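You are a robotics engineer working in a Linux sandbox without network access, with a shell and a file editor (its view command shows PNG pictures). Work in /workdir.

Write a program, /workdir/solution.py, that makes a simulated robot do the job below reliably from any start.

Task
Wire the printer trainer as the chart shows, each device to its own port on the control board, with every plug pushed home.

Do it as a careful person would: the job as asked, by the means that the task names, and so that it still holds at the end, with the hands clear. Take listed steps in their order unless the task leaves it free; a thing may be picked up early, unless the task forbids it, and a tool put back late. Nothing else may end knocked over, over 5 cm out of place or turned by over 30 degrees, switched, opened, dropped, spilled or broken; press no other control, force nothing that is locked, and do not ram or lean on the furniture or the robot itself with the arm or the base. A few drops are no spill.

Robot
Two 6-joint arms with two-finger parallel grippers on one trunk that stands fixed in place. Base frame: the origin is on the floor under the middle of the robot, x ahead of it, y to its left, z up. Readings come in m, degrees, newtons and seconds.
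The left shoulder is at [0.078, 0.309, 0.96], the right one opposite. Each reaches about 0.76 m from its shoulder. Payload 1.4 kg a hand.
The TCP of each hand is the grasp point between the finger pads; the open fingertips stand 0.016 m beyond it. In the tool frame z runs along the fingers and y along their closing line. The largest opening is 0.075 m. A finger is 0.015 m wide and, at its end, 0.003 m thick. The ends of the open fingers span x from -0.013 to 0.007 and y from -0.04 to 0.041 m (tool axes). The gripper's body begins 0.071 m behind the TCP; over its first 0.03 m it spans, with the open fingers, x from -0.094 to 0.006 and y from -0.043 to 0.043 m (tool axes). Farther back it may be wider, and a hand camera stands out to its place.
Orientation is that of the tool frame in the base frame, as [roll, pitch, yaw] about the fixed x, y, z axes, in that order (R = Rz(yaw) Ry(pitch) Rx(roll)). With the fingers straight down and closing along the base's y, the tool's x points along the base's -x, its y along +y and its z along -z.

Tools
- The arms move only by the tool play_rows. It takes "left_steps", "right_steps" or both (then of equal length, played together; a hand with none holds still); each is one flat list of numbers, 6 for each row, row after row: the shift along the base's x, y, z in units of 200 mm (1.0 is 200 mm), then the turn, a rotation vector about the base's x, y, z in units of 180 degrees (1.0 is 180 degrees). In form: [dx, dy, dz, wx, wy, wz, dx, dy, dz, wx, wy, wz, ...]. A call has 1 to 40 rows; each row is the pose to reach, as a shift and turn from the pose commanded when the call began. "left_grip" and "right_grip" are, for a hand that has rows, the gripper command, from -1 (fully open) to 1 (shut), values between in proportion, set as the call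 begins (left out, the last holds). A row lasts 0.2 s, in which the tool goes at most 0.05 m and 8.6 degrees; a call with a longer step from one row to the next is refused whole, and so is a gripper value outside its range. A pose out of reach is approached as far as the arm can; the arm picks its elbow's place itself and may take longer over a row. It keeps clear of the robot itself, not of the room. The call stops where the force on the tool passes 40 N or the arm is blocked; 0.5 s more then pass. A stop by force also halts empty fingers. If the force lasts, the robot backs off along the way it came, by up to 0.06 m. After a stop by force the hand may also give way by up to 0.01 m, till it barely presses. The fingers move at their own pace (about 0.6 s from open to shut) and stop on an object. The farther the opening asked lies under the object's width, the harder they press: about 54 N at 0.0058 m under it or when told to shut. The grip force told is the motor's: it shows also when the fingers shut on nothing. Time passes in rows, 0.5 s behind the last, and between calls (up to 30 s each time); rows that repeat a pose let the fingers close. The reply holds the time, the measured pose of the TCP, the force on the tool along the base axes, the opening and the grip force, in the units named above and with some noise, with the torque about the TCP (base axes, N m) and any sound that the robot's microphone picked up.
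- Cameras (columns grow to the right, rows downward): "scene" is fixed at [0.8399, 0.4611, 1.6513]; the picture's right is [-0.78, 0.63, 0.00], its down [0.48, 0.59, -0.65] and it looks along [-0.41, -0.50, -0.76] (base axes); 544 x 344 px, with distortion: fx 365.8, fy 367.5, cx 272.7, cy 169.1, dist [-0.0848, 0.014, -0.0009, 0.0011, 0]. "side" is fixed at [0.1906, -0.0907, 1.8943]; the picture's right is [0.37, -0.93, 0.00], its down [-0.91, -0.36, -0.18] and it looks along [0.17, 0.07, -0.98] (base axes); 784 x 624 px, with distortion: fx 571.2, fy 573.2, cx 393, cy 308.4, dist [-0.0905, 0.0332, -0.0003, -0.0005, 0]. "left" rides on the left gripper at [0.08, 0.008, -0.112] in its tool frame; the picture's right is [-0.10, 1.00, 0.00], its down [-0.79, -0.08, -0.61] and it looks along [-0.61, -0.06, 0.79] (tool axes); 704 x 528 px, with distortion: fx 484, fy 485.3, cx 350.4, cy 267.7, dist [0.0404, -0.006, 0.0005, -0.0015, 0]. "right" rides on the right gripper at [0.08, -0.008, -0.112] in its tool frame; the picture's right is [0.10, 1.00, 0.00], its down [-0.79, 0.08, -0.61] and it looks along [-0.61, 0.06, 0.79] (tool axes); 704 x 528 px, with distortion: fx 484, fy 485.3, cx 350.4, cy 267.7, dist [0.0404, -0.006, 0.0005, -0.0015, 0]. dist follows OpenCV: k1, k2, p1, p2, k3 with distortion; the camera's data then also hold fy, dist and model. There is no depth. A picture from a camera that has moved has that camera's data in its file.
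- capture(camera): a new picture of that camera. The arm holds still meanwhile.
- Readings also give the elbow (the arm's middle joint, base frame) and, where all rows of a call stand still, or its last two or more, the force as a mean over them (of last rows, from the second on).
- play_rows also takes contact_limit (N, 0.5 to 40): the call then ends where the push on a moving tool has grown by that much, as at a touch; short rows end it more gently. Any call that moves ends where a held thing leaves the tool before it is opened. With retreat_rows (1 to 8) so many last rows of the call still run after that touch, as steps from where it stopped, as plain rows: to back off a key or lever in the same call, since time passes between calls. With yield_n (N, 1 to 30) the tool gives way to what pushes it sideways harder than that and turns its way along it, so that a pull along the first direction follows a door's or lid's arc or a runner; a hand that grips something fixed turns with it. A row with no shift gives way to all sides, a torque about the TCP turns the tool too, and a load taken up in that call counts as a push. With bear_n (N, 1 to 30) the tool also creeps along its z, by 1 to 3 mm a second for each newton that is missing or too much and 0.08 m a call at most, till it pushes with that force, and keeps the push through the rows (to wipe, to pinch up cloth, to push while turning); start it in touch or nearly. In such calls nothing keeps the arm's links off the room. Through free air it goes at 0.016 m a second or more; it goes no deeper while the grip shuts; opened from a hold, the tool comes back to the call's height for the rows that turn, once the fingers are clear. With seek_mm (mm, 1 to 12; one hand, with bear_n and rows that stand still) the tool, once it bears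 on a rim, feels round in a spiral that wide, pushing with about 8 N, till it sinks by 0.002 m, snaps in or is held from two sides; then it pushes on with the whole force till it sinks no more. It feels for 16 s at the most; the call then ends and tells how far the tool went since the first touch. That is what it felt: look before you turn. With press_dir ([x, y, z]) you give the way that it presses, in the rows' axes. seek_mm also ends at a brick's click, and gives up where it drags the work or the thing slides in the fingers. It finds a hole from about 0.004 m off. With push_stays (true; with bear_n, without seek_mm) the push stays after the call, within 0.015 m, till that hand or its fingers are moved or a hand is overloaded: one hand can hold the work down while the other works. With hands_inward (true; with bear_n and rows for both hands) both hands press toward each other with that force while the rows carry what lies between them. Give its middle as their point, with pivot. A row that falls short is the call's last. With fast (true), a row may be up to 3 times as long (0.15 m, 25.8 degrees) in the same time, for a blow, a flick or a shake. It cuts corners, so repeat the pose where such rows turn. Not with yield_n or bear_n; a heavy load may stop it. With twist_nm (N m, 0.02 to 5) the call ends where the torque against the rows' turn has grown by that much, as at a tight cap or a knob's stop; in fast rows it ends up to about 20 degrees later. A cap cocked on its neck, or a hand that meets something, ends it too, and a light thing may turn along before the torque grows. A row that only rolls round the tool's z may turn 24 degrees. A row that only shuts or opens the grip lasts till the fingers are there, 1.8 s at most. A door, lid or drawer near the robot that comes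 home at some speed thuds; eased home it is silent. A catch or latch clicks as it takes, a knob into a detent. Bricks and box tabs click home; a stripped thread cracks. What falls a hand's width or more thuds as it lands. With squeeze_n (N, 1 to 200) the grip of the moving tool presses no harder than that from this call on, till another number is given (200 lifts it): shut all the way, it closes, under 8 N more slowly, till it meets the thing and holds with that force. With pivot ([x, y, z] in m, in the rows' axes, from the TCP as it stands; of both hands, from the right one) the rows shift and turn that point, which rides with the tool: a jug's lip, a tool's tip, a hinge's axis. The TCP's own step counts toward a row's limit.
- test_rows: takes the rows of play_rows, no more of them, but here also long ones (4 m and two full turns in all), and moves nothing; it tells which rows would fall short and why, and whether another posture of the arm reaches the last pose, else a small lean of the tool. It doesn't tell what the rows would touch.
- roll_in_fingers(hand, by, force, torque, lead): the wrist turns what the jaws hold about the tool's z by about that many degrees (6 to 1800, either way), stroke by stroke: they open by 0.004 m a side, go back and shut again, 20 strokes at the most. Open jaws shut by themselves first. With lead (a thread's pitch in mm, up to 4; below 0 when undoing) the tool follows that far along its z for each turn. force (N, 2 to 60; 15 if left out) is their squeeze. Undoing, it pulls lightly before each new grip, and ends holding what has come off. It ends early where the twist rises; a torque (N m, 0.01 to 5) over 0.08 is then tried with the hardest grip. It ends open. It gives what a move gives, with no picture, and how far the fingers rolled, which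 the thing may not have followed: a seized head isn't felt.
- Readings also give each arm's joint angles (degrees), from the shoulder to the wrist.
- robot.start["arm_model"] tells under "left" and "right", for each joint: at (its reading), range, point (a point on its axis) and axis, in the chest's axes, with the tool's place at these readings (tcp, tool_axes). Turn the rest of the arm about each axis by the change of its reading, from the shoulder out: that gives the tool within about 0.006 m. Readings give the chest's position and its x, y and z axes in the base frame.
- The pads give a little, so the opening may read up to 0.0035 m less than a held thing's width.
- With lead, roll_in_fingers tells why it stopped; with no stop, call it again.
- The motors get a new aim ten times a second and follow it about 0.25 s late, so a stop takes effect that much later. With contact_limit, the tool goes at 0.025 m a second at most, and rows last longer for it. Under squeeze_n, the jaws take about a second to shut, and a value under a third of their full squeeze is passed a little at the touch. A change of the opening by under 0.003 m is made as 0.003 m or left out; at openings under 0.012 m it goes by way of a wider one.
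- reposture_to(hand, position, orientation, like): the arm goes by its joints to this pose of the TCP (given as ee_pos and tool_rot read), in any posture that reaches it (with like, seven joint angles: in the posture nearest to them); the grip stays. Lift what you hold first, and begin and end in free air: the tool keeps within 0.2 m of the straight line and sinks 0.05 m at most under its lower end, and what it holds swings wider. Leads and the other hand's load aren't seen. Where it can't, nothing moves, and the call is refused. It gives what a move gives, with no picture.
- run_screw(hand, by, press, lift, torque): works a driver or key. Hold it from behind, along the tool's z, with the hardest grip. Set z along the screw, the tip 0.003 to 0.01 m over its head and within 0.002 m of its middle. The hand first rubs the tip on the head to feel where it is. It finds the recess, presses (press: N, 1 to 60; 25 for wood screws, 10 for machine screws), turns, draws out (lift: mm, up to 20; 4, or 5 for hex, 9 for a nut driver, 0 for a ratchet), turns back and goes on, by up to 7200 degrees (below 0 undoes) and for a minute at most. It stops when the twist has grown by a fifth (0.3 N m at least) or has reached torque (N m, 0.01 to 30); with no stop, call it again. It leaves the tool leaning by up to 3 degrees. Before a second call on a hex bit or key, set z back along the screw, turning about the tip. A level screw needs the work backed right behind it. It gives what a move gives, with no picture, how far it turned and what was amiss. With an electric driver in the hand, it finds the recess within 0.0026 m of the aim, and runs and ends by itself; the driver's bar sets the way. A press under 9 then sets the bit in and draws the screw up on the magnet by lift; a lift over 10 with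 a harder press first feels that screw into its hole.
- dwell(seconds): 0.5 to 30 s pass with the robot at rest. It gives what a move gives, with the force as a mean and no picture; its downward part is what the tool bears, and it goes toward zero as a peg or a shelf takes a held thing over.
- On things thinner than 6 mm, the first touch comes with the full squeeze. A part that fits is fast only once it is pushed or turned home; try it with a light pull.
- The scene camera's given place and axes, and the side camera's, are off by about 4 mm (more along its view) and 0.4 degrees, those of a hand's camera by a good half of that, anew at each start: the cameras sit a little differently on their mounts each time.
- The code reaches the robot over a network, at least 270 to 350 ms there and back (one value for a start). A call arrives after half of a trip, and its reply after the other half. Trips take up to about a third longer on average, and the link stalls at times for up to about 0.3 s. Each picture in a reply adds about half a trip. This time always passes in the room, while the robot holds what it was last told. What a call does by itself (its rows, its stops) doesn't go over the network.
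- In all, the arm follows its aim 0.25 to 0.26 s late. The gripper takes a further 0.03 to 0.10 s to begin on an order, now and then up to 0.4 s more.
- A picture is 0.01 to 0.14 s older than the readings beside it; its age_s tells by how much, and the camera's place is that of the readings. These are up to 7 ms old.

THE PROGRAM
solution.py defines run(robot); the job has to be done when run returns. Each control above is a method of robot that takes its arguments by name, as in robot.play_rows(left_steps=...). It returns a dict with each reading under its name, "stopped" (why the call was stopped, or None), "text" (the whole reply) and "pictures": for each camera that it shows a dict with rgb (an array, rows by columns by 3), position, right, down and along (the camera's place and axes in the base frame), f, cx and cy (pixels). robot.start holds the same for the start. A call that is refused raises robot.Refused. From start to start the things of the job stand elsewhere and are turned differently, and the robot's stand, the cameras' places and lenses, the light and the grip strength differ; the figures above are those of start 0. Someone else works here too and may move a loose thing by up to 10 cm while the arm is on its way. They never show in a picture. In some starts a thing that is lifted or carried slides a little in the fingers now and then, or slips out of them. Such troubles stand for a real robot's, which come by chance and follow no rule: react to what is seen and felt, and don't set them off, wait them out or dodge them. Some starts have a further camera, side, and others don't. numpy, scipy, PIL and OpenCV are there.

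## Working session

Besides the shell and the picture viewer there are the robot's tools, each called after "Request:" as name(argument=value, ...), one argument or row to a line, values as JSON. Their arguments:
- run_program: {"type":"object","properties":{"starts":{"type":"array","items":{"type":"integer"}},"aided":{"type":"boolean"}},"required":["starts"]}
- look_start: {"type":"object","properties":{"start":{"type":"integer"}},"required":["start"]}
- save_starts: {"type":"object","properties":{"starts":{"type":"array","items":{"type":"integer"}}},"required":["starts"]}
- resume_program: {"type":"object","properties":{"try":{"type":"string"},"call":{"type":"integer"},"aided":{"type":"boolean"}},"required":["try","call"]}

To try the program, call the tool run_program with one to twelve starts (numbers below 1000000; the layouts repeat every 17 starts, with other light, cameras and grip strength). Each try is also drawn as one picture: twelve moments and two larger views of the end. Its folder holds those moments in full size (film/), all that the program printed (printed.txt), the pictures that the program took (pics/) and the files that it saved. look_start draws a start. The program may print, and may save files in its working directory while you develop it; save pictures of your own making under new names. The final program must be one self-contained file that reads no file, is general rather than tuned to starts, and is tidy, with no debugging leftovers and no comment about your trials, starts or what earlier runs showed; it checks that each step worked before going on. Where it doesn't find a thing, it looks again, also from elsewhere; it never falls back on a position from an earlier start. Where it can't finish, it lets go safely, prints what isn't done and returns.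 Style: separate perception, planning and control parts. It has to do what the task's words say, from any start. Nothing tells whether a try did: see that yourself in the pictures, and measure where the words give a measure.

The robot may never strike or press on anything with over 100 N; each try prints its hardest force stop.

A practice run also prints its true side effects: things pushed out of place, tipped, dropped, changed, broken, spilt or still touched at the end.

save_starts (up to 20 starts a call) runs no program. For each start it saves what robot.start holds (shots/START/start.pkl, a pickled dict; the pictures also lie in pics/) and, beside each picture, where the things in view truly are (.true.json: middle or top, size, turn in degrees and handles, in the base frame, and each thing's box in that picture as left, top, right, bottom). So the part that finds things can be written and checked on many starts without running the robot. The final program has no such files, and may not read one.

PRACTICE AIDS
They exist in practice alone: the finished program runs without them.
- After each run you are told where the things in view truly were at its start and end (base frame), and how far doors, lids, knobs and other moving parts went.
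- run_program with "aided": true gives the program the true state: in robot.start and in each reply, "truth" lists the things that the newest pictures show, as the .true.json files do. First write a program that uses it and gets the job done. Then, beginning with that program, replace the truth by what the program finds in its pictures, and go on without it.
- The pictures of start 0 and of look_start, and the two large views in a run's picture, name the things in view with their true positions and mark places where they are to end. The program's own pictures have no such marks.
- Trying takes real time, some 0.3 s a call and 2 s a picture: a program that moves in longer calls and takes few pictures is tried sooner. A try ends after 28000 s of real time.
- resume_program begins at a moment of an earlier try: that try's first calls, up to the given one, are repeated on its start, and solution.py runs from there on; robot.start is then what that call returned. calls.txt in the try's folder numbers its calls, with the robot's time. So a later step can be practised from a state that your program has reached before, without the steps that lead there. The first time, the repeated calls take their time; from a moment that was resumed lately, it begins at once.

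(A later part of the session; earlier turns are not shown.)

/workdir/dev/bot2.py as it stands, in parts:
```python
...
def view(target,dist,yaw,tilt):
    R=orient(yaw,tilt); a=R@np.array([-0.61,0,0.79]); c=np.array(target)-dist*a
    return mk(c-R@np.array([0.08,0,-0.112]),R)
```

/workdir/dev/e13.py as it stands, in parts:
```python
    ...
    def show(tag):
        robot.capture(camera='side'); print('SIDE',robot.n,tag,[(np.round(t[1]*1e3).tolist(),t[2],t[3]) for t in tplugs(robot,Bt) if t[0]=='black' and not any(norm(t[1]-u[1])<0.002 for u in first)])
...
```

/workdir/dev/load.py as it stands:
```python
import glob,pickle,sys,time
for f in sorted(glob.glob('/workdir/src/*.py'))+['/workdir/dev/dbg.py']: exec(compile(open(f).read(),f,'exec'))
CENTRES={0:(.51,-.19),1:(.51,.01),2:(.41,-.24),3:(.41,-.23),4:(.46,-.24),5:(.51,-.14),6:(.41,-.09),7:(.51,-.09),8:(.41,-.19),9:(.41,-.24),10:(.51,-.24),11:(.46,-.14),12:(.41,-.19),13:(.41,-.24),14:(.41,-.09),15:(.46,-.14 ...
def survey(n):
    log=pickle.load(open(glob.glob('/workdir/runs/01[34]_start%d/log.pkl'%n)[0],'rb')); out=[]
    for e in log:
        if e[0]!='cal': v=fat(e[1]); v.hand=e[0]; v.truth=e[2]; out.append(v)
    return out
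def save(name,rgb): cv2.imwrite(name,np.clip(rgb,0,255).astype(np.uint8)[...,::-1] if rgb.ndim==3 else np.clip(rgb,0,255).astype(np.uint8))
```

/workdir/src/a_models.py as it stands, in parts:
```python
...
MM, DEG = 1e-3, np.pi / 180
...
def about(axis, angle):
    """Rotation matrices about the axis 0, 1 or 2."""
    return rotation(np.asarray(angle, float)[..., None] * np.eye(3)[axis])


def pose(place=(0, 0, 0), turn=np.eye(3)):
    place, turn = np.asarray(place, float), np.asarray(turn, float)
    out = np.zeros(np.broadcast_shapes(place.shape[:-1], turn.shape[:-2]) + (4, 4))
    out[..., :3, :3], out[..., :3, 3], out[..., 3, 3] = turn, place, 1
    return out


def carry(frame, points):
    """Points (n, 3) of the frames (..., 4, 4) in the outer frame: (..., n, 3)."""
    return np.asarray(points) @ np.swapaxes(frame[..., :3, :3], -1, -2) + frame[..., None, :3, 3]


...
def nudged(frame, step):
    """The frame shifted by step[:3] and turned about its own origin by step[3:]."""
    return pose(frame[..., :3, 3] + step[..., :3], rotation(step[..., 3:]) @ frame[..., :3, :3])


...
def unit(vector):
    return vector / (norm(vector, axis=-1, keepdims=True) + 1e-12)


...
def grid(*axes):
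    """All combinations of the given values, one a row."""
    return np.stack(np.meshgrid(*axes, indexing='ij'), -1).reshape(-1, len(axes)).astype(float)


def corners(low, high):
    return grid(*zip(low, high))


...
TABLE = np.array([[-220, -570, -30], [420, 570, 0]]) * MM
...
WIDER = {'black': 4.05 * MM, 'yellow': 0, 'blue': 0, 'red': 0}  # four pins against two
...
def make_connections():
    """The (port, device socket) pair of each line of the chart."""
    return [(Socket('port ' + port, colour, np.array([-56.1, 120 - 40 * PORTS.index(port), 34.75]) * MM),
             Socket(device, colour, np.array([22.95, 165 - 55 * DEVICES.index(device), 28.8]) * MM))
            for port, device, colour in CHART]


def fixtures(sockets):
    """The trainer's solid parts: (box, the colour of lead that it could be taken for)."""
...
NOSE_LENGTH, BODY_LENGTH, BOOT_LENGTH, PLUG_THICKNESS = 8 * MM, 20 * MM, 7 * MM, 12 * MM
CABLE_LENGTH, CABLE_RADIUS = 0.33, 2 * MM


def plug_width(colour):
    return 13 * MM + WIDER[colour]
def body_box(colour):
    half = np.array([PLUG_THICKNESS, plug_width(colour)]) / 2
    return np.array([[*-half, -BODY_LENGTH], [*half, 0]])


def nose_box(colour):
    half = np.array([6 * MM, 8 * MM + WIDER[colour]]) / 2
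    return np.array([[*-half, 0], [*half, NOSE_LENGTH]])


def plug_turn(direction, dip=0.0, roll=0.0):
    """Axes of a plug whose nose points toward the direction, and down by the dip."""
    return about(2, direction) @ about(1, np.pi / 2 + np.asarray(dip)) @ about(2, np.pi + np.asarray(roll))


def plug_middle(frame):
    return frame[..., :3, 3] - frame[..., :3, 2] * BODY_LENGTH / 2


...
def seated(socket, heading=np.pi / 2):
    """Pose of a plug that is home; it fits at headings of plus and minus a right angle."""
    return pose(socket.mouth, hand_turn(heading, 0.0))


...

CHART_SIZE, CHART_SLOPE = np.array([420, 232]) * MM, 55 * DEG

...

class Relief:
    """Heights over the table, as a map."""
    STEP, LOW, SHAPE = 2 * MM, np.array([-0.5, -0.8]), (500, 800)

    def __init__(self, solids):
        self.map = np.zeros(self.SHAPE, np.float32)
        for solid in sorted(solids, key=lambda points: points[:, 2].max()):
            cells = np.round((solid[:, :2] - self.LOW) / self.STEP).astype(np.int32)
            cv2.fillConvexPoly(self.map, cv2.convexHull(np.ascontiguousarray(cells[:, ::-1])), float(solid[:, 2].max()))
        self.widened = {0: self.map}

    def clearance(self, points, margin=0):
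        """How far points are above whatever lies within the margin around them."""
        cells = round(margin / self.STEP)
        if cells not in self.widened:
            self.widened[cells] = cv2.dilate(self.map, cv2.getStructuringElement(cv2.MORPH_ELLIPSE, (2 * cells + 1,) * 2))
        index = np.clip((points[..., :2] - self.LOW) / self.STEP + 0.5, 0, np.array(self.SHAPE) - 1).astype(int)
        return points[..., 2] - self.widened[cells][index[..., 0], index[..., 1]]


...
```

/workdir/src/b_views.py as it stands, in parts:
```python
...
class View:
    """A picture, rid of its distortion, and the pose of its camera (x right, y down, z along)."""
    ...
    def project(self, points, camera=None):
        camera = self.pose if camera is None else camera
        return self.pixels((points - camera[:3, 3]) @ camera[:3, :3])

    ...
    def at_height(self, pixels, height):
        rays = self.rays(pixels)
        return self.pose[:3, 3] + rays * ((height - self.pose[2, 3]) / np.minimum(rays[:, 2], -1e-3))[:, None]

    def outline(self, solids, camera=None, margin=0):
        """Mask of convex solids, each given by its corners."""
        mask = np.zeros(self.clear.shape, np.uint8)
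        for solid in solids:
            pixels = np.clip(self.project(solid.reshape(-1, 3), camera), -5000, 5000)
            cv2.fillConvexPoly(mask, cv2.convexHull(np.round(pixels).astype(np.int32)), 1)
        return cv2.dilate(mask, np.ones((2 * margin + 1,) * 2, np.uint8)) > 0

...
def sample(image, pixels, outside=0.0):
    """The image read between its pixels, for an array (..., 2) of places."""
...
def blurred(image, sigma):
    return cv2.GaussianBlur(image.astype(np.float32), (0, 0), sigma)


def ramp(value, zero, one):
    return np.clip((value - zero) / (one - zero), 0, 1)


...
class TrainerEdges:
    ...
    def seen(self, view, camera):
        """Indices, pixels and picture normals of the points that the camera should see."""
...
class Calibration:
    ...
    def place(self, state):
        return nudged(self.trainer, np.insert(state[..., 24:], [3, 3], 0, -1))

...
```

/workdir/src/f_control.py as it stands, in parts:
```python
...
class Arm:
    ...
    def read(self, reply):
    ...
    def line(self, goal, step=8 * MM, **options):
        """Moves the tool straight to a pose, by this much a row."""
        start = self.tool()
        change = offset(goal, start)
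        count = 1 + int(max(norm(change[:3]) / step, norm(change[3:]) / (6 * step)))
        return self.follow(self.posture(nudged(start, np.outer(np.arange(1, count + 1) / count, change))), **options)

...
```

View /workdir/pics/m1.png

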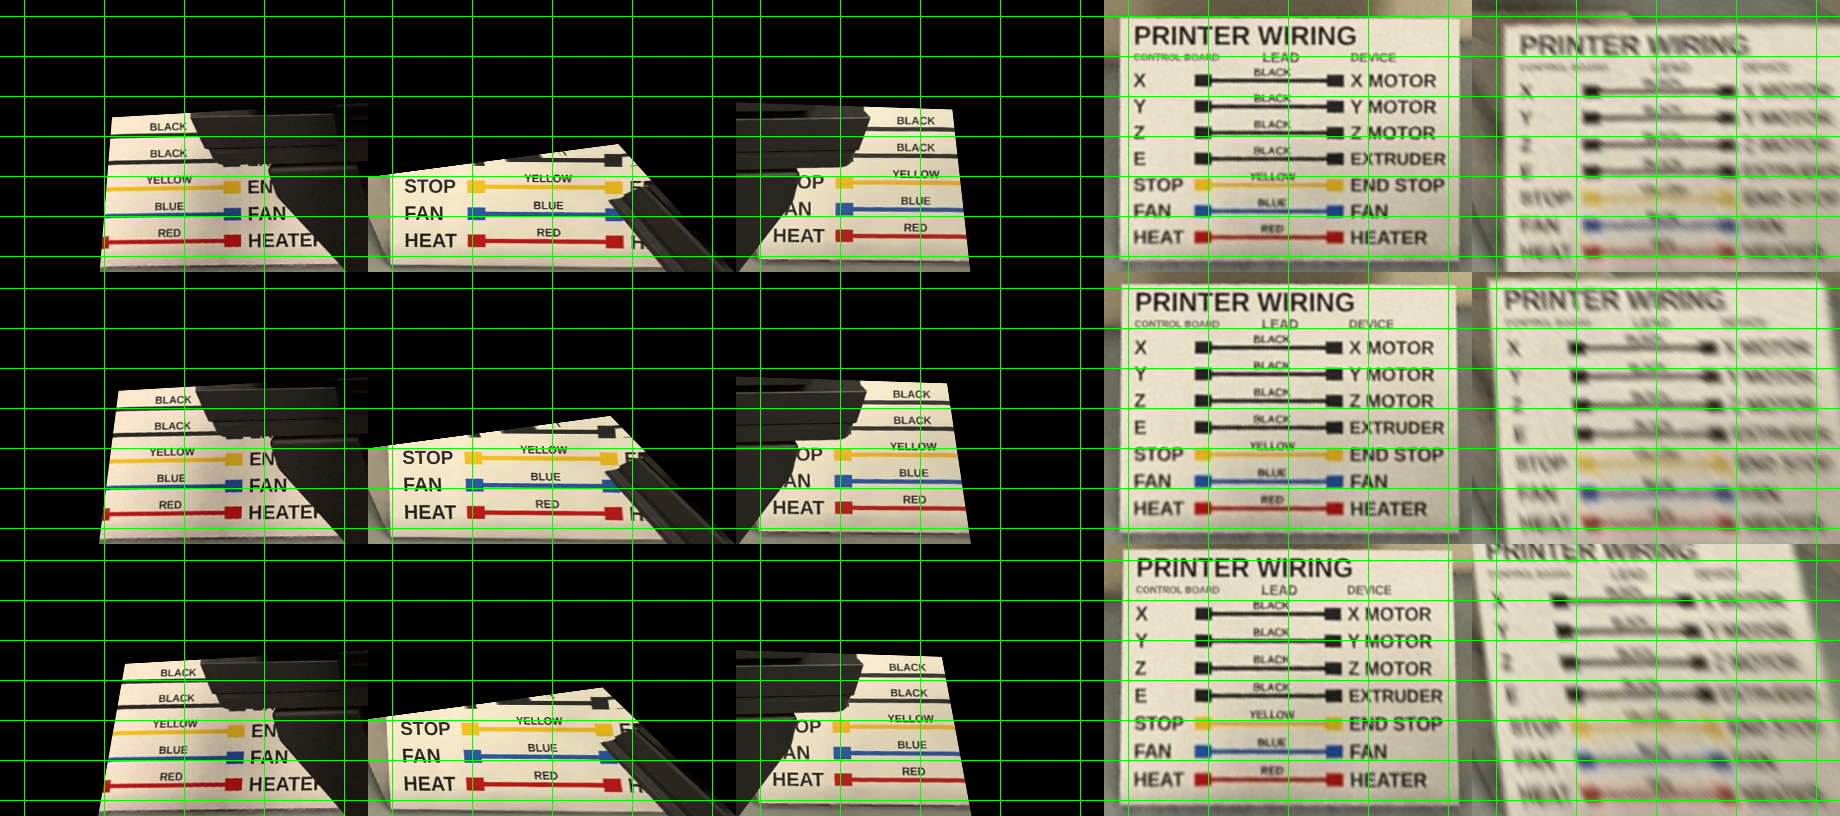

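```bash
cd /workdir; python - <<'E'
s=open('src/a_models.py').read()
old=s[s.index('CHART_SIZE, CHART_SLOPE ='):s.index('class Relief:')]
new='''CHART_SIZE, CHART_SLOPE = np.array([420, 300]) * MM, 60 * DEG
CHART_BARS, CHART_BAR_ENDS = {'red': 30 * MM, 'blue': 63 * MM, 'yellow': 96 * MM}, np.array([-65, 117]) * MM


def chart_frame(place):
    """Frames for places (..., 3): x, y and yaw."""
    return pose(place * [1, 1, 0], about(2, place[..., 2]) @ about(1, np.pi / 2 - CHART_SLOPE))


def chart_slices(frame, count=20):
    """Level slices through the tent, each given by its corners."""
    half, length = CHART_SIZE[0] / 2, CHART_SIZE[1]
    back = unit(frame[:3, 2] * [1, 1, 0]) * length * np.cos(CHART_SLOPE)
    steps = np.linspace(0, length, count + 1)
    faces = [carry(frame, grid([0], [-half, half], steps[i:i + 2])) for i in range(count)]
    return [np.r_[face, face + back] for face in faces]


# ---------------------------------------------------------------------------------------- scene

@dataclass(eq=False)
class Plug:
    """A loose plug as last seen."""
    colour: str
    frame: np.ndarray
    quality: float = 0.0

    def middle(self):
        return plug_middle(self.frame)

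    def solid(self):
        return carry(self.frame, np.r_[corners(*body_box(self.colour)), corners(*nose_box(self.colour))])


class Scene:
    """What is known of the table."""

    def __init__(self):
        self.connections = make_connections()
        self.sockets = [socket for pair in self.connections for socket in pair]
        self.chart = None
        self.loose = []

    def solids(self):
        """What stands on the trainer: (corners, the colour of lead that it could be taken for)."""
        solids = [(corners(*box), colour) for box, colour in fixtures(self.sockets)]
        for socket in self.sockets:
            if socket.filled:
                solids += [(carry(seated(socket), corners(*body_box(socket.colour))), socket.colour),
                           (carry(seated(socket), corners(*BOOT_BOX)), 'black')]
        return solids

    def relief(self, plugs=()):
        chart = [] if self.chart is None else chart_slices(self.chart)
        return Relief([solid for solid, _ in self.solids()] + chart + [plug.solid() for plug in plugs])


'''
s=s.replace(old,new)
s=s.replace("CABLE_LENGTH, CABLE_RADIUS = 0.33, 2 * MM\n","CABLE_LENGTH, CABLE_RADIUS = 0.33, 2 * MM\nBOOT_BOX = np.array([[-3, -3, -27], [3, 3, -20]]) * MM\nCOLOURS = list(WIDER)\n")
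open('src/a_models.py','w').write(s)
E
cat > src/c_plugs.py <<'E'


# ---------------------------------------------------------------------------------------- colours

def plate_white(view):
    """Colour of the blank plate in this picture; None if too little of it shows."""
    blank = np.r_[grid(np.arange(-120, 0, 10), [-185, -170, -160, 160, 190], [12]),
                  grid([-24, -14], np.arange(-190, 191, 10), [12])] * MM
    pixels = view.project(blank)
    pixels = pixels[sample(view.clear, pixels) > 0.99]
    if len(pixels) < 12:
        return None
    colours = sample(view.rgb, pixels)
    return np.median(colours[colours[:, 0] >= np.median(colours[:, 0])], 0)


def colour_maps(view, white):
    """How far each pixel has the colour of each lead, or of a plug's nose (0 to 1)."""
    rgb = blurred(view.rgb, 0.7) / white.astype(np.float32)
    value = rgb.max(-1)
    around = cv2.blur(cv2.morphologyEx(value, cv2.MORPH_CLOSE, np.ones((61, 61), np.uint8)), (15, 15))
    red, green, blue = np.moveaxis(np.log(blurred(rgb, 0.6) + 0.03), -1, 0)
    tint = np.maximum(np.maximum(abs(red - green), abs(green - blue)), abs(red - blue))
    maps = {'black': ramp(value / np.clip(around, 0.42, 0.72), 0.85, 0.55) * ramp(tint, 0.5, 0.25),
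            'red': ramp(red - green, 0.25, 0.8) * ramp(blue - green, 0.35, 0.2) * ramp(green - blue, 0.7, 0.4),
            'yellow': ramp(green - blue, 0.3, 1.0) * ramp(red - green, 0.6, 0.4) * ramp(red - green, -0.2, -0.05),
            'blue': ramp(blue - red, 0.25, 0.8) * ramp(blue - green, 0.05, 0.25)}
    ground = cv2.medianBlur(np.clip(value[::2, ::2] * 128, 0, 255).astype(np.uint8), 41) / np.float32(128)
    ground = np.clip(cv2.resize(ground, value.shape[::-1]), 0.45, 0.8)
    maps['nose'] = (0.5 * ramp(value / ground, 0.6, 0.9) + 0.5 * ramp(value / ground, 1.0, 1.3)) * ramp(tint, 0.5, 0.3)
    return maps
E
cat > dev/t10.py <<'E'
exec(open('/workdir/dev/load.py').read())
def vis(m):
    out=np.zeros(m['black'].shape+(3,))+0.0
    out+=m['nose'][...,None]**2*[0,110,0]
    for c,col in (('black',(255,255,255)),('red',(255,0,0)),('yellow',(255,220,0)),('blue',(0,80,255))): out+=m[c][...,None]*col
    return out
ims=[]
for n,i in ((0,14),(1,12),(2,16),(3,0),(4,4),(5,14),(6,7),(7,13),(8,16),(9,9),(10,14),(11,13)):
    V=survey(n); v=V[min(i,len(V)-1)]; W=[plate_white(u) for u in V if u.hand==v.hand]; W=np.median([w for w in W if w is not None],0)
    t=time.time(); m=colour_maps(v,W); print(n,W,time.time()-t)
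    ims+=[cv2.resize(x,None,fx=.45,fy=.45,interpolation=cv2.INTER_AREA) for x in (v.rgb/W*200,vis(m))]
save('pics/m1.png',np.vstack([np.hstack(ims[i:i+6]) for i in range(0,24,6)]))
E
python dev/t10.py
```

```text
0 [204.35 193.46 164.55] 0.029679536819458008
1 [229.3  216.1  186.12] 0.024048566818237305
2 [206.01 172.39 137.02] 0.023929357528686523
3 [184.26 177.49 161.14] 0.023581504821777344
4 [167.76 151.69 131.23] 0.023668289184570312
5 [210.61 194.9  169.43] 0.02436995506286621
6 [135.54 128.58 109.22] 0.024619579315185547
7 [202.64 196.72 184.95] 0.023649215698242188
8 [195.23 178.56 156.85] 0.02422809600830078
9 [211.67 202.06 185.77] 0.024340391159057617
10 [182.58 173.02 157.99] 0.024920940399169922
11 [182.66 169.86 146.65] 0.024284839630126953
```

View /workdir/pics/m1.png

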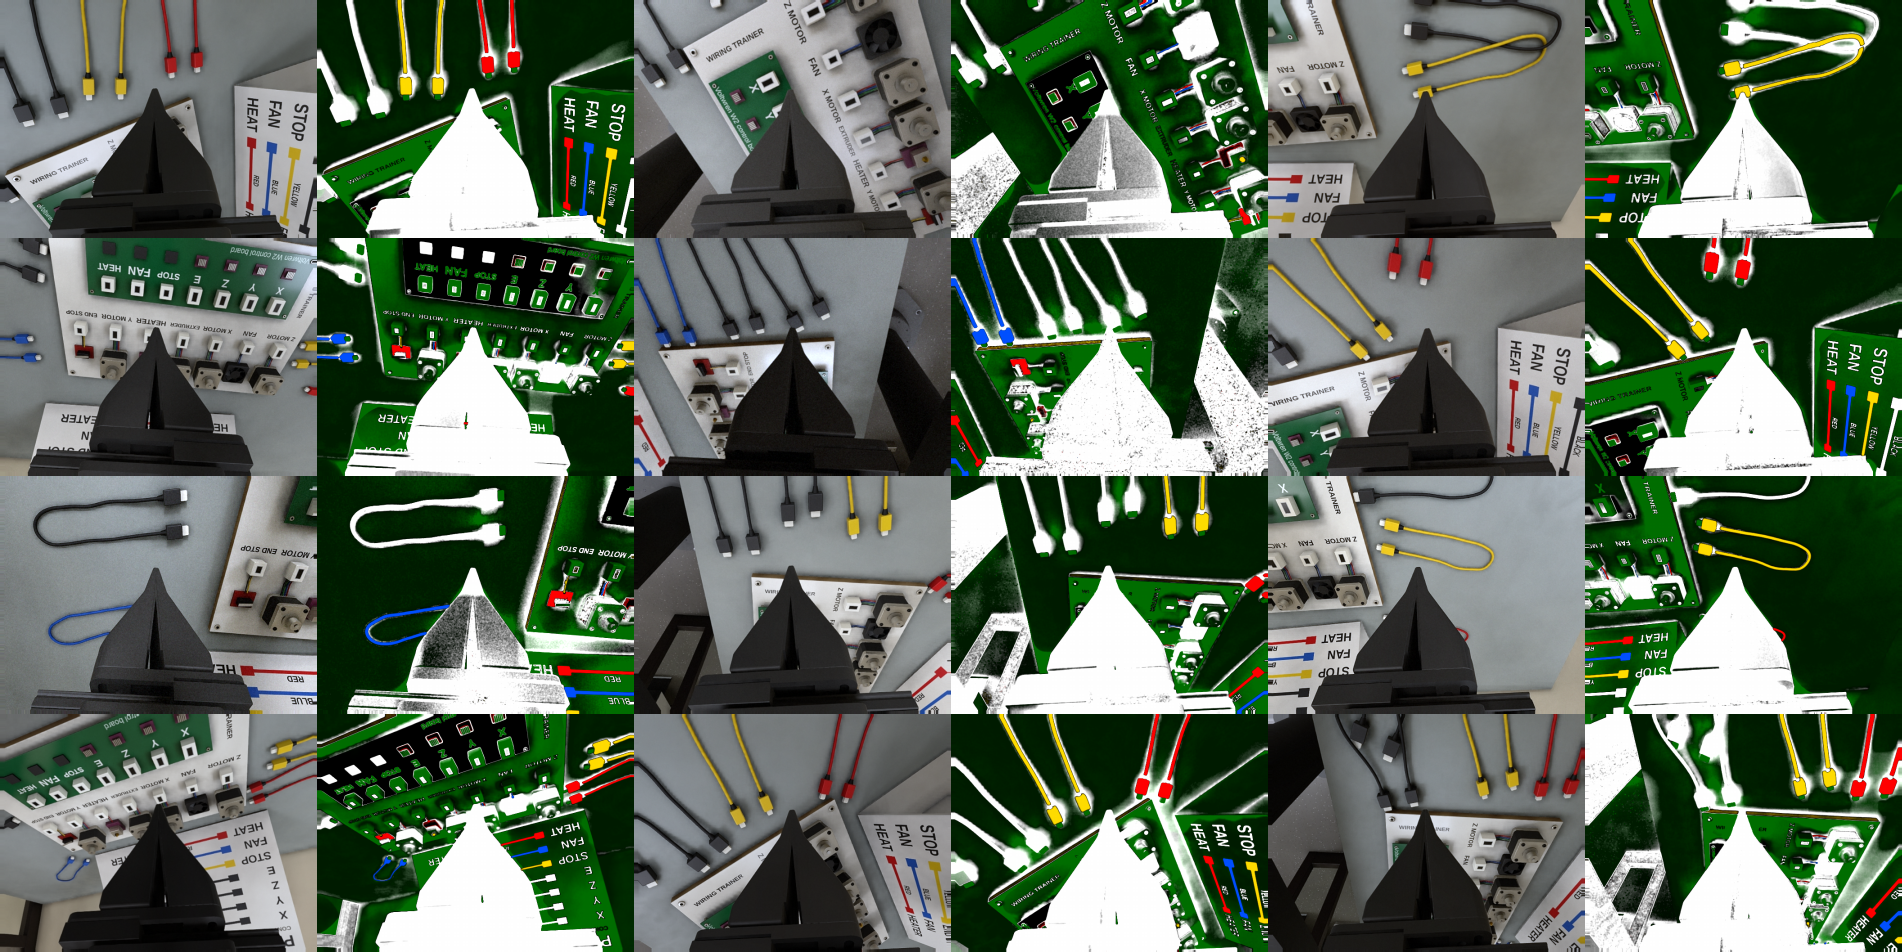

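```bash
cd /workdir; cat >> dev/load.py <<'E'
def whites(V):
    for h in ('left','right'):
        W=[plate_white(u) for u in V if getattr(u,'hand','right')==h]; W=[w for w in W if w is not None]
        for u in V:
            if getattr(u,'hand','right')==h and W: u.white=np.median(W,0)
    return V
def true_plugs(truth,n):
    B=np.r_[CENTRES[n%17],.74]; out=[]
    for t in truth:
        if 'plug' in t['name']:
            R=plug_turn((t['yaw']+90)*DEG); c=np.array(t['centre'])-B
            out.append((t['name'].split()[0],pose(c+R[:,2]*0.0095,R),t['tilt']))
    return out
E
cat > dev/t10.py <<'E'
exec(open('/workdir/dev/load.py').read())
for n in range(13):
    V=whites(survey(n)); T=true_plugs(V[0].truth,n); rows=[]
    for v in V:
        rgb=blurred(v.rgb,.7)/v.white.astype(np.float32); value=rgb.max(-1)
        around=cv2.blur(cv2.morphologyEx(value, cv2.MORPH_CLOSE, np.ones((61, 61), np.uint8)), (15, 15)); ratio=value/np.clip(around,.42,.72)
        lg=np.log(blurred(rgb,1)+.03)
        for c,F,_ in T:
            if c!='black': continue
            top=carry(F,grid([6],[-5,0,5],[-16,-10,-4])*MM); ring=carry(F,grid([-3],[-13,13],[-16,-10,-4])*MM); cab=carry(F,grid([-1],[0],[-25,-30,-35])*MM)
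            if sample(v.clear,v.project(np.r_[top,ring])).min()<1 or F[0,3]<-0.19: continue
            a=sample(lg,v.project(top)).mean(0); b=sample(lg,v.project(ring)).mean(0)
            rows.append([sample(value,v.project(top)).mean(),sample(ratio,v.project(top)).mean(),np.median(sample(ratio,v.project(ring))),np.median(sample(ratio,v.project(cab))),a[1]-a[0],b[1]-b[0],a[2]-a[1],b[2]-b[1]])
    rows=np.array(rows); print(n,len(rows),'V',np.percentile(rows[:,0],[50,95]),'top',np.percentile(rows[:,1],[5,50,90,100]),'ring',np.percentile(rows[:,2],[10,50,90]),'cable',np.percentile(rows[:,3],[50,90]),'g-r',np.median(rows[:,4:6],0),'b-g',np.median(rows[:,6:],0))
E
python dev/t10.py
```

```text
0 28 V [0.29 0.48] top [0.28 0.42 0.7  0.75] ring [0.54 0.75 1.01] cable [0.29 0.73] g-r [0.02 0.04] b-g [0.02 0.03]
1 33 V [0.3  0.45] top [0.31 0.45 0.62 0.65] ring [0.51 0.66 0.84] cable [0.29 0.55] g-r [0.   0.03] b-g [0.02 0.01]
2 19 V [0.25 0.46] top [0.3  0.4  0.58 0.68] ring [0.59 0.66 0.74] cable [0.32 0.42] g-r [-0.03  0.02] b-g [-0.01 -0.02]
3 23 V [0.33 0.57] top [0.28 0.46 0.68 0.86] ring [0.64 0.78 0.89] cable [0.41 0.63] g-r [0.01 0.04] b-g [0.02 0.02]
4 31 V [0.25 0.37] top [0.27 0.35 0.48 0.58] ring [0.56 0.72 0.84] cable [0.24 0.3 ] g-r [-0.    0.04] b-g [0.05 0.03]
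5 27 V [0.24 0.32] top [0.3  0.37 0.47 0.55] ring [0.53 0.69 0.75] cable [0.3  0.34] g-r [-0.02  0.03] b-g [0.05 0.01]
6 24 V [0.22 0.29] top [0.28 0.34 0.4  0.51] ring [0.55 0.69 0.81] cable [0.29 0.37] g-r [-0.    0.04] b-g [ 0.03 -0.01]
7 27 V [0.29 0.54] top [0.34 0.41 0.65 0.82] ring [0.55 0.75 0.83] cable [0.31 0.74] g-r [0.   0.03] b-g [0.05 0.01]
8 28 V [0.24 0.45] top [0.29 0.36 0.59 0.64] ring [0.58 0.73 0.8 ] cable [0.22 0.28] g-r [0.01 0.05] b-g [0.04 0.02]
9 28 V [0.27 0.44] top [0.31 0.4  0.54 0.75] ring [0.59 0.74 0.84] cable [0.26 0.33] g-r [0.   0.04] b-g [0.06 0.02]
10 33 V [0.25 0.35] top [0.29 0.36 0.44 0.52] ring [0.56 0.7  0.78] cable [0.29 0.33] g-r [-0.01  0.04] b-g [0.06 0.02]
11 26 V [0.22 0.31] top [0.27 0.33 0.48 0.54] ring [0.48 0.65 0.75] cable [0.27 0.31] g-r [-0.    0.03] b-g [ 0.05 -0.  ]
12 29 V [0.2 0.4] top [0.27 0.33 0.51 0.89] ring [0.46 0.62 0.68] cable [0.27 0.36] g-r [-0.01  0.03] b-g [0.05 0.  ]
```

```bash
cd /workdir; sed -i 's/np.clip(around, 0.42, 0.72), 0.85, 0.55)/np.clip(around, 0.42, 0.72), 0.75, 0.45)/' src/c_plugs.py
cat >> src/c_plugs.py <<'E'


class Evidence:
    """What a picture says for and against leads (-1 to 1), given the things that hide or resemble them."""

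    def __init__(self, view, white, scene):
        self.view, self.eye = view, view.pose[:3, 3]
        self.colours = colour_maps(view, white)
        self.shading = blurred(view.rgb, 0.7) / white.astype(np.float32)
        self.cover = np.full(view.clear.shape, 9.0, np.float32)  # distance of the nearest standing thing
        beyond = self.beyond_table(scene)
        alike = {colour: beyond.copy() for colour in COLOURS}
        for solid, colour in scene.solids()[2:]:
            depths = (solid - self.eye) @ view.pose[:3, 2]
            if depths.min() > 0.01:
                mask = view.outline([solid], margin=2)
                self.cover[mask] = np.minimum(self.cover[mask], depths.mean())
                if colour:
                    alike[colour] |= mask
        self.telling = {colour: view.clear & ~alike[colour] for colour in COLOURS}
        self.votes = {colour: np.minimum(2 * self.colours[colour] - 1, np.where(self.telling[colour], 1, 0.1))
                      .astype(np.float32) * view.clear for colour in COLOURS}
        self.nose = (2 * self.colours['nose'] - 1) * view.clear
        self.layers = {}

    def beyond_table(self, scene):
        """Mask of the pixels that show the chart, or something off the table."""
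        rows, columns = np.mgrid[2:self.cover.shape[0]:4, 2:self.cover.shape[1]:4]
        pixels = np.c_[columns.ravel(), rows.ravel()]
        spots = self.view.at_height(pixels, 0)[:, :2]
        beyond = ((spots < TABLE[0, :2] + 4 * MM) | (spots > TABLE[1, :2])).any(1)
        if scene.chart is not None:
            eye, rays = carry(inv(scene.chart), [self.eye])[0], self.view.rays(pixels) @ scene.chart[:3, :3]
            reach = -eye[0] / rays[:, 0]
            hits = eye[1:] + reach[:, None] * rays[:, 1:] - [0, CHART_SIZE[1] / 2]
            beyond |= (reach > 0) & (abs(hits) < CHART_SIZE / 2).all(1)
        return cv2.resize(beyond.reshape(rows.shape).astype(np.uint8), self.cover.shape[::-1]) > 0

    def layer(self, colour, blur):
        """Votes for the colour, for a nose and for a boot, with the cover's distance."""
        if (colour, blur) not in self.layers:
            votes = blurred(np.dstack([self.votes[colour], self.nose, self.votes['black']]), blur)
            self.layers[colour, blur] = np.dstack([votes, self.cover])
        return self.layers[colour, blur]

    def read(self, layer, local):
        """Votes at points of the camera's frame; none is against a point that may be hidden."""
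        values = sample(layer, self.view.pixels(local))
        return np.maximum(values[..., :-1], np.where(local[..., 2:] > values[..., -1:], 0, -1))

    def local(self, points):
        return (points - self.eye) @ self.view.pose[:3, :3]


def climb(score, spread, rounds=10, count=160, start=None):
    """The step that scores best, found by drawing ever closer round the best of random steps."""
    generator = np.random.default_rng(0)
    best = middle = np.zeros(len(spread)) if start is None else start
    scatter = np.diag(np.square(spread))
    for _ in range(rounds):
        steps = np.r_[[best, middle], generator.multivariate_normal(middle, scatter, count, method='cholesky')]
        scores = score(steps)
        elite = steps[np.argsort(-scores)[:count // 8]]
        scatter = 0.25 * scatter + 0.75 * (elite - middle).T @ (elite - middle) / len(elite)
        best, middle = elite[0], elite.mean(0)
    return best, scores.max()


# ---------------------------------------------------------------------------------------- chart

def find_chart(sights):
    """The chart's frame by its three coloured bars; None if they do not show."""
    along = np.linspace(*CHART_BAR_ENDS + [3 * MM, -3 * MM], 12)
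    ys = np.r_[along, CHART_BAR_ENDS + [-12 * MM, 12 * MM]]
    weights = np.r_[np.ones(12), -2, -2] / 12

    def score(places, blur):
        frames, total = chart_frame(places), 0
        for colour, height in CHART_BARS.items():
            points = carry(frames, grid([0], ys, [height]))
            votes = sum(sample(blurred(s.colours[colour] * s.view.clear, blur), s.view.project(points)) for s in sights)
            total = total + np.sqrt(np.maximum(votes @ weights, 0))
        return total

    seeds = grid(np.arange(0.1, 0.34, 5 * MM), np.arange(-0.16, 0.161, 0.02), np.arange(-24, 25, 3) * DEG)
    start = seeds[score(seeds, 3).argmax()]
    place, value = climb(lambda places: score(places, 1.5), [4 * MM, 12 * MM, 2 * DEG], 6, start=start)
    return chart_frame(place) if value > 0.8 else None


# ---------------------------------------------------------------------------------------- plugs

def blocked(points, eyes, box):
    """Whether a box stands between points (n, m, 3) and their eyes (n, 3)."""
    inverse = 1 / (eyes[:, None] - points + np.float32(1e-9))
    one, other = (box[0] - points) * inverse, (box[1] - points) * inverse
    enter, leave = np.minimum(one, other), np.maximum(one, other)
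    enter = np.maximum(np.maximum(enter[..., 0], enter[..., 1]), enter[..., 2])
    return np.minimum(np.minimum(leave[..., 0], leave[..., 1]), leave[..., 2]) > np.maximum(enter, 0)


class Block:
    """A box with sample points on the three faces and nine edges that show from its upper corner."""

    def __init__(self, box, count, hiders):
        self.middle, self.half = box.mean(0).astype(np.float32), ((box[1] - box[0]) / 2).astype(np.float32)
        self.hiders = [hider.astype(np.float32) for hider in hiders]
        cells = (np.arange(count) * 2 + 1) / count - 1
        self.faces = np.concatenate([np.roll(grid([1], cells, cells), a, 1) for a in range(3)]).astype(np.float32)
        self.areas = 4 * self.half.prod() / self.half / count ** 2
        stretch = np.linspace(-0.75, 0.75, 5)
        self.edges = np.array([np.roll(grid(stretch, [i], [j]), a, 1) for a in range(3)
                               for i, j in ((1, 1), (1, -1), (-1, 1))], np.float32)
        self.lengths = np.repeat(2 * self.half, 3)
        self.borders = (self.edges == 1).all(1)

    def turned(self, template, eyes):
        """The template's points on the side of each eye, and which of them nothing hides."""
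        points = self.middle + (np.sign(eyes - self.middle) * self.half)[:, None] * template.reshape(-1, 3)
        return points, ~np.any([blocked(points, eyes, hider) for hider in self.hiders], 0)

    def patches(self, eyes):
        """Points on the faces, with the area that each stands for as seen from the eye."""
        points, shown = self.turned(self.faces, eyes)
        sight = eyes - self.middle
        slant = np.maximum(abs(sight) - self.half, 0) / norm(sight, axis=1, keepdims=True)
        return points, shown * np.repeat(slant * self.areas, len(self.faces) // 3, 1)

    def outlines(self, eyes):
        """Points on the edges (n, 9, 5, 3), and which of them show."""
        points, shown = self.turned(self.edges, eyes)
        facing = (abs(eyes - self.middle) > self.half) @ self.borders.T
        return points.reshape(-1, 9, 5, 3), shown.reshape(-1, 9, 5) & facing[..., None]


class PlugModel:
    """Scores poses of a plug against pictures."""
    TRAIL = (np.outer([22, 25.5, 30, 36], [0, 0, -1]) * MM).astype(np.float32)  # boot and first stretch of cable
    TRAIL_AREAS = np.array([35, 30, 30, 20]) * MM ** 2
    FULL_AREA, FULL_LENGTH = 450 * MM ** 2, 100 * MM

    def __init__(self, colour):
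        self.colour = colour
        body, nose = body_box(colour), nose_box(colour)
        self.body, self.nose = Block(body, 4, [nose, BOOT_BOX]), Block(nose, 2, [body])
        self.corners = np.r_[corners(*body), corners(*nose)]

    def areas(self, sight, local, eyes, distance):
        """Votes of the faces, weighted by the room that they take up in the picture."""
        layer = sight.layer(self.colour, 2.0)
        (body, body_areas), (nose, nose_areas) = self.body.patches(eyes), self.nose.patches(eyes)
        trail = np.broadcast_to(self.TRAIL, (len(eyes), 4, 3))
        trail_areas = self.TRAIL_AREAS * ~blocked(trail, eyes, self.nose.hiders[0]) * norm(unit(eyes)[:, :2], axis=1)[:, None]
        votes = sight.read(layer, carry(local, np.concatenate([body, nose, trail], 1)))
        total = ((votes[:, :48, 0] * body_areas).sum(1) + (votes[:, 48:60, 1] * nose_areas).sum(1)
                 + (votes[:, 60:, ::2].max(-1) * trail_areas).sum(1))
        return total * (distance / norm(eyes - self.body.middle, axis=1)) ** 2 / self.FULL_AREA

    def edges(self, sight, local, eyes, masked):
        """Steps of brightness or colour across the edges."""
        total = 0
        for block in (self.body, self.nose):
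            points, shown = block.outlines(eyes)
            pixels = sight.view.pixels(carry(local, points.reshape(len(eyes), -1, 3))).reshape(-1, 9, 5, 2)
            along = pixels[:, :, -1] - pixels[:, :, 0]
            across = unit(along)[:, :, None, ::-1] * np.float32([1, -1])
            if masked:
                shown = shown * sample(sight.layer(self.colour, 2.0)[..., 3] > 0, pixels)
            steps = sample(sight.shading, pixels + across) - sample(sight.shading, pixels - across)
            step = norm((steps * shown[..., None]).sum(2), axis=-1) / np.maximum(shown.sum(2), 1)
            seen = norm(along, axis=-1) * norm(eyes, axis=1)[:, None] / sight.view.lens[0, 0] / 0.75
            total = total + (np.log1p(step / 0.05) * shown.mean(2) * seen).sum(1)
        return total / self.FULL_LENGTH / 2

    def score(self, frames, sights, around, edges=1.0, masked=True):
        """Sum over the pictures, each good for about one, of poses near a point."""
        total = 0
        for sight in sights:
            local = (inv(sight.view.pose) @ frames).astype(np.float32)
            eyes = -(local[:, None, :3, 3] @ local[:, :3, :3])[:, 0]
            total = total + self.areas(sight, local, eyes, norm(sight.eye - around))
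            if edges:
                total = total + edges * self.edges(sight, local, eyes, masked)
        return total / (1 + edges)


MODELS = {colour: PlugModel(colour) for colour in COLOURS}
E
cat > dev/t10.py <<'E'
exec(open('/workdir/dev/load.py').read())
for n in range(13):
    V=whites(survey(n)); sc=Scene(); t=time.time(); S=[Evidence(v,v.white,sc) for v in V]; t1=time.time()-t
    st=pickle.load(open('shots/%d/start.pkl'%n,'rb')); B=pose(np.r_[CENTRES[n],.74]); out=[]
    fx={}
    for k in ('side','scene'):
        v=View(st['pictures'][k]); v.pose=inv(B)@v.pose; fx[k]=Evidence(v,plate_white(v),sc)
    for ss in (S,[fx['scene']],[fx['side']],S[:4]):
        t=time.time(); F=find_chart(ss); out.append(None if F is None else np.r_[F[:2,3]*1e3,np.arctan2(-F[0,1],F[1,1])/DEG].round())
    print(n,'%.2f %.2f'%(t1/len(V),time.time()-t),*out)
E
python dev/t10.py
```

```text
0 0.06 0.15 [195. -26.  -2.] None [199. -21.  -4.] [213.  25. -12.]
1 0.06 0.15 [187. -33. -13.] [176. -26. -13.] [177. -31. -13.] [194.   4. -12.]
2 0.04 0.15 [184. -79.  -7.] None [175. -70.  -5.] [192.   6.  -5.]
3 0.05 0.14 [227. -59.   5.] None [221. -50.   2.] None
4 0.04 0.14 [233.  -2.  -9.] None [230. -17. -10.] None
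5 0.04 0.14 [241. -10.   5.] None [236.  -8.   4.] [239. 104.  -2.]
6 0.04 0.15 [180. -72.   2.] None [170. -70.   2.] [178.  -1.   1.]
7 0.04 0.15 [213. -99. -11.] None [ 212. -103.  -11.] None
8 0.04 0.15 [193. -69.   4.] [196. -79.   2.] [182. -66.   3.] [189. -55.  -2.]
9 0.04 0.14 [191.  37.   2.] [184.  36.   1.] [182.  40.   1.] [191.  45.   0.]
10 0.04 0.14 [180. -65.   4.] None [185. -60.   3.] [176. -16.  -0.]
11 0.04 0.14 [198.  43.  -3.] None [194.  47.  -4.] [199.  52.  -4.]
12 0.04 0.15 [213. -97.   5.] None [ 209. -102.    4.] None
```

```bash
cd /workdir; python - <<'E'
s=open('src/c_plugs.py').read()
s=s.replace("self.shading = blurred(view.rgb, 0.7) / white.astype(np.float32)","self.shading = np.dstack([blurred(view.rgb, 0.7) / white, view.clear]).astype(np.float32)")
s=s.replace('''            if masked:
                shown = shown * sample(sight.layer(self.colour, 2.0)[..., 3] > 0, pixels)
            steps = sample(sight.shading, pixels + across) - sample(sight.shading, pixels - across)
            step = norm((steps * shown[..., None]).sum(2), axis=-1) / np.maximum(shown.sum(2), 1)
''','''            one, other = sample(sight.shading, pixels + across), sample(sight.shading, pixels - across)
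            if masked:
                shown = shown * one[..., 3] * other[..., 3]
            step = norm(((one - other)[..., :3] * shown[..., None]).sum(2), axis=-1) / np.maximum(shown.sum(2), 1)
''')
s+='''PLUG_TURNS = np.concatenate([plug_turn(*grid(np.arange(count) / count * 2 * np.pi, [dip * DEG], np.arange(4) * np.pi / 4).T)
                             for dip, count in ((-65, 6), (-40, 12), (-18, 16), (0, 20), (18, 16), (40, 12), (62, 8), (85, 3))])


def resting(frames, model, relief):
    """Log prior of poses: a plug does not sink into things, and mostly lies flat on them."""
    heights = relief.clearance(carry(frames, model.corners))
    lowest, second_face = heights.min(1), np.sort(heights[:, :8], 1)[:, 3]
    return (-0.3 * ramp(-lowest, 0.5 * MM, 8 * MM) - 0.1 * ramp(lowest, 0.5 * MM, 6 * MM)
            - 0.05 * ramp(lowest, 0, 40 * MM) - 0.1 * ramp(second_face, 1 * MM, 6 * MM))


def refine_plug(colour, frame, sights, relief, spread=(2 * MM, 9 * DEG), rounds=8):
    """The plug that fits best near a pose."""
    model, back = MODELS[colour], pose([0, 0, BODY_LENGTH / 2])
    middle = frame @ inv(back)

    def score(steps):
        frames = nudged(middle, steps) @ back
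        return model.score(frames, sights, middle[:3, 3]) + resting(frames, model, relief)

    step, value = climb(score, np.repeat(spread, 3), rounds, 120)
    return Plug(colour, nudged(middle, step) @ back, value)


def fit_plug(colour, middle, sights, relief):
    """The plug that fits best with its body about a point, however it is turned."""
    frames = pose(middle, PLUG_TURNS) @ pose([0, 0, BODY_LENGTH / 2])
    scores = MODELS[colour].score(frames, sights, middle, edges=0) + resting(frames, MODELS[colour], relief)
    fits = []
    for _ in range(3):
        best = frames[scores.argmax()]
        fits.append(refine_plug(colour, best, sights, relief, (2.5 * MM, 12 * DEG), 4))
        scores = np.where(frames[:, :3, 2] @ best[:3, 2] > 0.8, -9, scores)
    best = max(fits, key=lambda plug: plug.quality).frame
    return max((refine_plug(colour, best @ pose(turn=about(2, roll)), sights, relief, (1.2 * MM, 8 * DEG), 6)
                for roll in (0, np.pi / 2)), key=lambda plug: plug.quality)


def blob_votes(sight, colour, points):
    """Whether a patch of the colour, as thick as a plug's body, shows at each point."""
    solid = (sight.colours[colour] > 0.5) & sight.view.clear
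    thickness = cv2.distanceTransform(solid.astype(np.uint8), cv2.DIST_L2, 3)
    local = sight.local(points)
    radius, telling, clear, cover = sample(np.dstack([thickness, sight.telling[colour], sight.view.clear, sight.cover]),
                                           sight.view.pixels(local)).T
    radius = radius * local[:, 2] / sight.view.lens[0, 0]
    votes = (2 * ramp(radius, 1.5 * MM, 6 * MM) - 1) * (radius < 16 * MM)
    return np.clip(votes, np.where(local[:, 2] > cover, 0, -1), 0.25 + 0.75 * telling) * clear


def find_plugs(colour, sights, points, relief, most):
    """Loose plugs of a colour with their bodies near some of the points, the surest first."""
    votes = np.array([blob_votes(sight, colour, points) for sight in sights])
    prior = -0.25 * ramp(relief.clearance(points), 7 * MM, 30 * MM)
    plugs = []
    for _ in range(most + 3):
        total = votes.sum(0) + prior
        best = total.argmax()
        if total[best] < 0.6 or len(plugs) == most:
            break
        showing = [sight for sight in sights if sight.shows(points[best])]
        plug = fit_plug(colour, points[best], showing, relief)
        plug.total = total[best]; plug.views = len(showing)
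        prior[norm(points - points[best], axis=1) < 10 * MM] = -9
        if plug.quality > 0.45 * len(showing) ** 0.8 and all(norm(plug.middle() - p.middle()) > 10 * MM for p in plugs):
            plugs.append(plug)
            for sight, row in zip(sights, votes):
                taken = sample(sight.view.outline([plug.solid()], margin=4), sight.view.project(points)) > 0
                row[taken] = np.minimum(row[taken], 0)
    return plugs


def resting_places(relief, low, high, height):
    """Points between two corners of the table, up to a height over what is below them."""
    step = 4 * MM
    low, high = np.maximum(low[:2], TABLE[0, :2]), np.minimum(high[:2], TABLE[1, :2])
    points = grid(np.arange(low[0], high[0], step), np.arange(low[1], high[1], step), np.arange(6 * MM, 0.1, step))
    return points[(relief.clearance(points) > 4 * MM) & (relief.clearance(points, 20 * MM) < height)]
'''
s=s.replace('''    def local(self, points):
        return (points - self.eye) @ self.view.pose[:3, :3]
''','''    def local(self, points):
        return (points - self.eye) @ self.view.pose[:3, :3]

    def shows(self, points):
        return sample(self.shading, self.view.project(points))[..., 3] > 0.5
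''')
open('src/c_plugs.py','w').write(s)
E
cat >> dev/load.py <<'E'
def draw(v,plugs,im=None,col=(0,255,0),k=1):
    im=np.clip(v.rgb/v.white*200,0,255).astype(np.uint8) if im is None else im
    for p in plugs:
        for box in (body_box(p.colour),nose_box(p.colour)):
            px=(v.project(carry(p.frame,corners(*box)))+.5)*k-.5
            if abs(px).max()>3000*k: continue
            for i in range(8):
                for b in (1,2,4):
                    if not i&b: cv2.line(im,tuple((px[i]*16).astype(int).tolist()),tuple((px[i|b]*16).astype(int).tolist()),col,1,cv2.LINE_AA,4)
    return im
def angles(F):
    z=F[:3,2]; d=np.arctan2(z[1],z[0]); dip=np.arcsin(-z[2]); M=plug_turn(d,dip).T@F[:3,:3]; return np.r_[d,dip,(np.arctan2(M[1,0],M[0,0])+np.pi/4)%np.pi-np.pi/4]/DEG
E
cat > dev/t11.py <<'E'
exec(open('/workdir/dev/load.py').read())
for n in map(int,sys.argv[1:]):
    V=whites(survey(n)); sc=Scene(); sc.chart=find_chart([Evidence(v,v.white,sc) for v in V]); rel=sc.relief(); T=true_plugs(V[0].truth,n)
    for h,s in (('right',-1),('left',1)):
        W=[v for v in V if v.hand==h]; S=[Evidence(v,v.white,sc) for v in (W[4],W[5],W[-2],W[-1])]
        pts=resting_places(rel,np.array([-.22,min(s*.1,s*.42)]),np.array([.25,max(s*.1,s*.42)]),0.04)
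        for c in ['black','blue'] if s<0 else ['black','yellow','red']:
            t=time.time(); P=find_plugs(c,S,pts,rel,8); print(n,h,c,len(P),'t %.1f'%(time.time()-t),len(pts))
            for p in P:
                m=min(T,key=lambda t:norm(plug_middle(t[1])-p.middle())); e=(p.middle()-plug_middle(m[1]))*1e3; a=angles(p.frame)
                print('    q %.2f/%d b %.1f'%(p.quality,p.views,p.total),(p.middle()*1e3).round(),a.round(),*(['err',e.round(1),(a[0]-angles(m[1])[0]).round()] if norm(e)<15 else []))
E
python dev/t11.py 0 3
```

```text
0 right black 4 t 0.8 93449
    q 3.40/3 b 3.0 [  -9. -289.    5.] [91. -8.  0.] err [-11.2  -8.8  -0.6] 1.0
    q 1.59/2 b 2.0 [-146. -222.    8.] [65. -1. -5.] err [-4.2 -4.2  1.5] -2.0
    q 1.50/2 b 2.0 [-116. -244.   10.] [71.  5.  6.]
    q 2.29/2 b 2.0 [ -50. -288.    8.] [92. -8. -0.] err [-11.7  -8.    1.9] 2.0
0 right blue 2 t 0.5 93449
    q 2.34/3 b 2.8 [  73. -245.    6.] [66. -0. -2.]
    q 2.50/3 b 2.8 [  37. -228.    6.] [65.  1. -3.]
0 left black 6 t 1.2 94684
    q 3.26/4 b 4.0 [-79. 268.   7.] [-105.   -7.    1.] err [-4.5  1.1  0.8] -6.0
    q 2.64/3 b 3.0 [-40. 261.   7.] [-101.    0.    1.] err [-4.3  1.1  0.6] -2.0
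    q 1.71/2 b 2.0 [-187.  175.   11.] [-75. -36.  -3.] err [1.2 4.3 4.5] 12.0
    q 2.28/2 b 2.0 [-148.  175.    6.] [-88.   2.   9.] err [0.2 2.7 0.1] -1.0
    q 1.38/3 b 0.8 [ 52. 107.  27.] [-179.   16.   17.]
    q 1.63/3 b 0.8 [ 63. 128.  23.] [127.  32.   3.]
0 left yellow 2 t 0.5 94684
    q 2.26/3 b 2.4 [ 37. 252.   7.] [-112.   -1.    6.] err [-5.4 -3.4  1.2] -1.0
    q 2.34/3 b 2.3 [ -1. 267.   8.] [-112.   -2.    4.] err [-5.9 -2.6  1.6] -1.0
0 left red 2 t 0.3 94684
    q 1.80/2 b 1.9 [110. 261.  16.] [-115.  -15.   25.]
    q 1.13/1 b 1.0 [149. 253.   7.] [-100.    0.   94.]
3 right black 5 t 1.4 93613
    q 3.97/4 b 4.0 [ -47. -239.    2.] [ 75.  -1. -11.] err [ 1.   5.3 -3.7] 0.0
    q 3.70/4 b 3.1 [ -53. -322.    9.] [ 96. -12.  -1.] err [0.9 9.8 2.6] 3.0
    q 2.89/3 b 3.0 [ -86. -229.    2.] [75.  2. -6.] err [ 0.7  4.5 -3.6] -0.0
    q 3.13/3 b 3.0 [ -16. -326.    6.] [92. -6. -0.] err [2.3 2.9 0.4] -3.0
    q 2.30/3 b 1.4 [ -53. -330.   19.] [-53. -24. -12.] err [ 0.8  1.5 13.3] -146.0
3 right blue 2 t 0.4 93613
    q 1.99/3 b 1.7 [  70. -278.    6.] [100.  -3.   0.]
    q 1.59/2 b 1.6 [ 108. -266.    7.] [102.  -2.  84.]
3 left black 6 t 1.2 94289
    q 2.65/2 b 2.0 [-166.  282.    7.] [-131.   -6.   -1.] err [-0.2 10.6  1.2] -0.0
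    q 2.68/2 b 2.0 [-136.  251.    7.] [-131.   -6.   -2.] err [-0.5 10.9  0.6] -1.0
    q 1.90/2 b 2.0 [-65. 290.   8.] [-82. -10.   1.] err [-1.5  5.6  2.4] -3.0
    q 1.79/2 b 2.0 [-21. 299.   9.] [-80. -22.   4.] err [-0.2 10.1  2.3] -2.0
    q 1.67/4 b 1.0 [63. 97. 29.] [179.  22.  67.]
    q 1.79/4 b 1.0 [ 71. 119.  29.] [70.  9. -0.]
3 left yellow 2 t 0.5 94289
    q 2.64/4 b 2.2 [ 14. 229.   6.] [-83.  -1.   0.] err [ 0.7 11.4 -0.3] 0.0
    q 1.91/3 b 1.3 [ 54. 234.   5.] [-82.  -1.   1.] err [ 0.9 10.4 -0.9] 1.0
3 left red 2 t 0.3 94289
    q 1.36/2 b 2.0 [115. 294.   8.] [-104.  -10.   95.]
    q 1.85/2 b 1.5 [ 77. 301.   8.] [-107.   -8.   96.]
```

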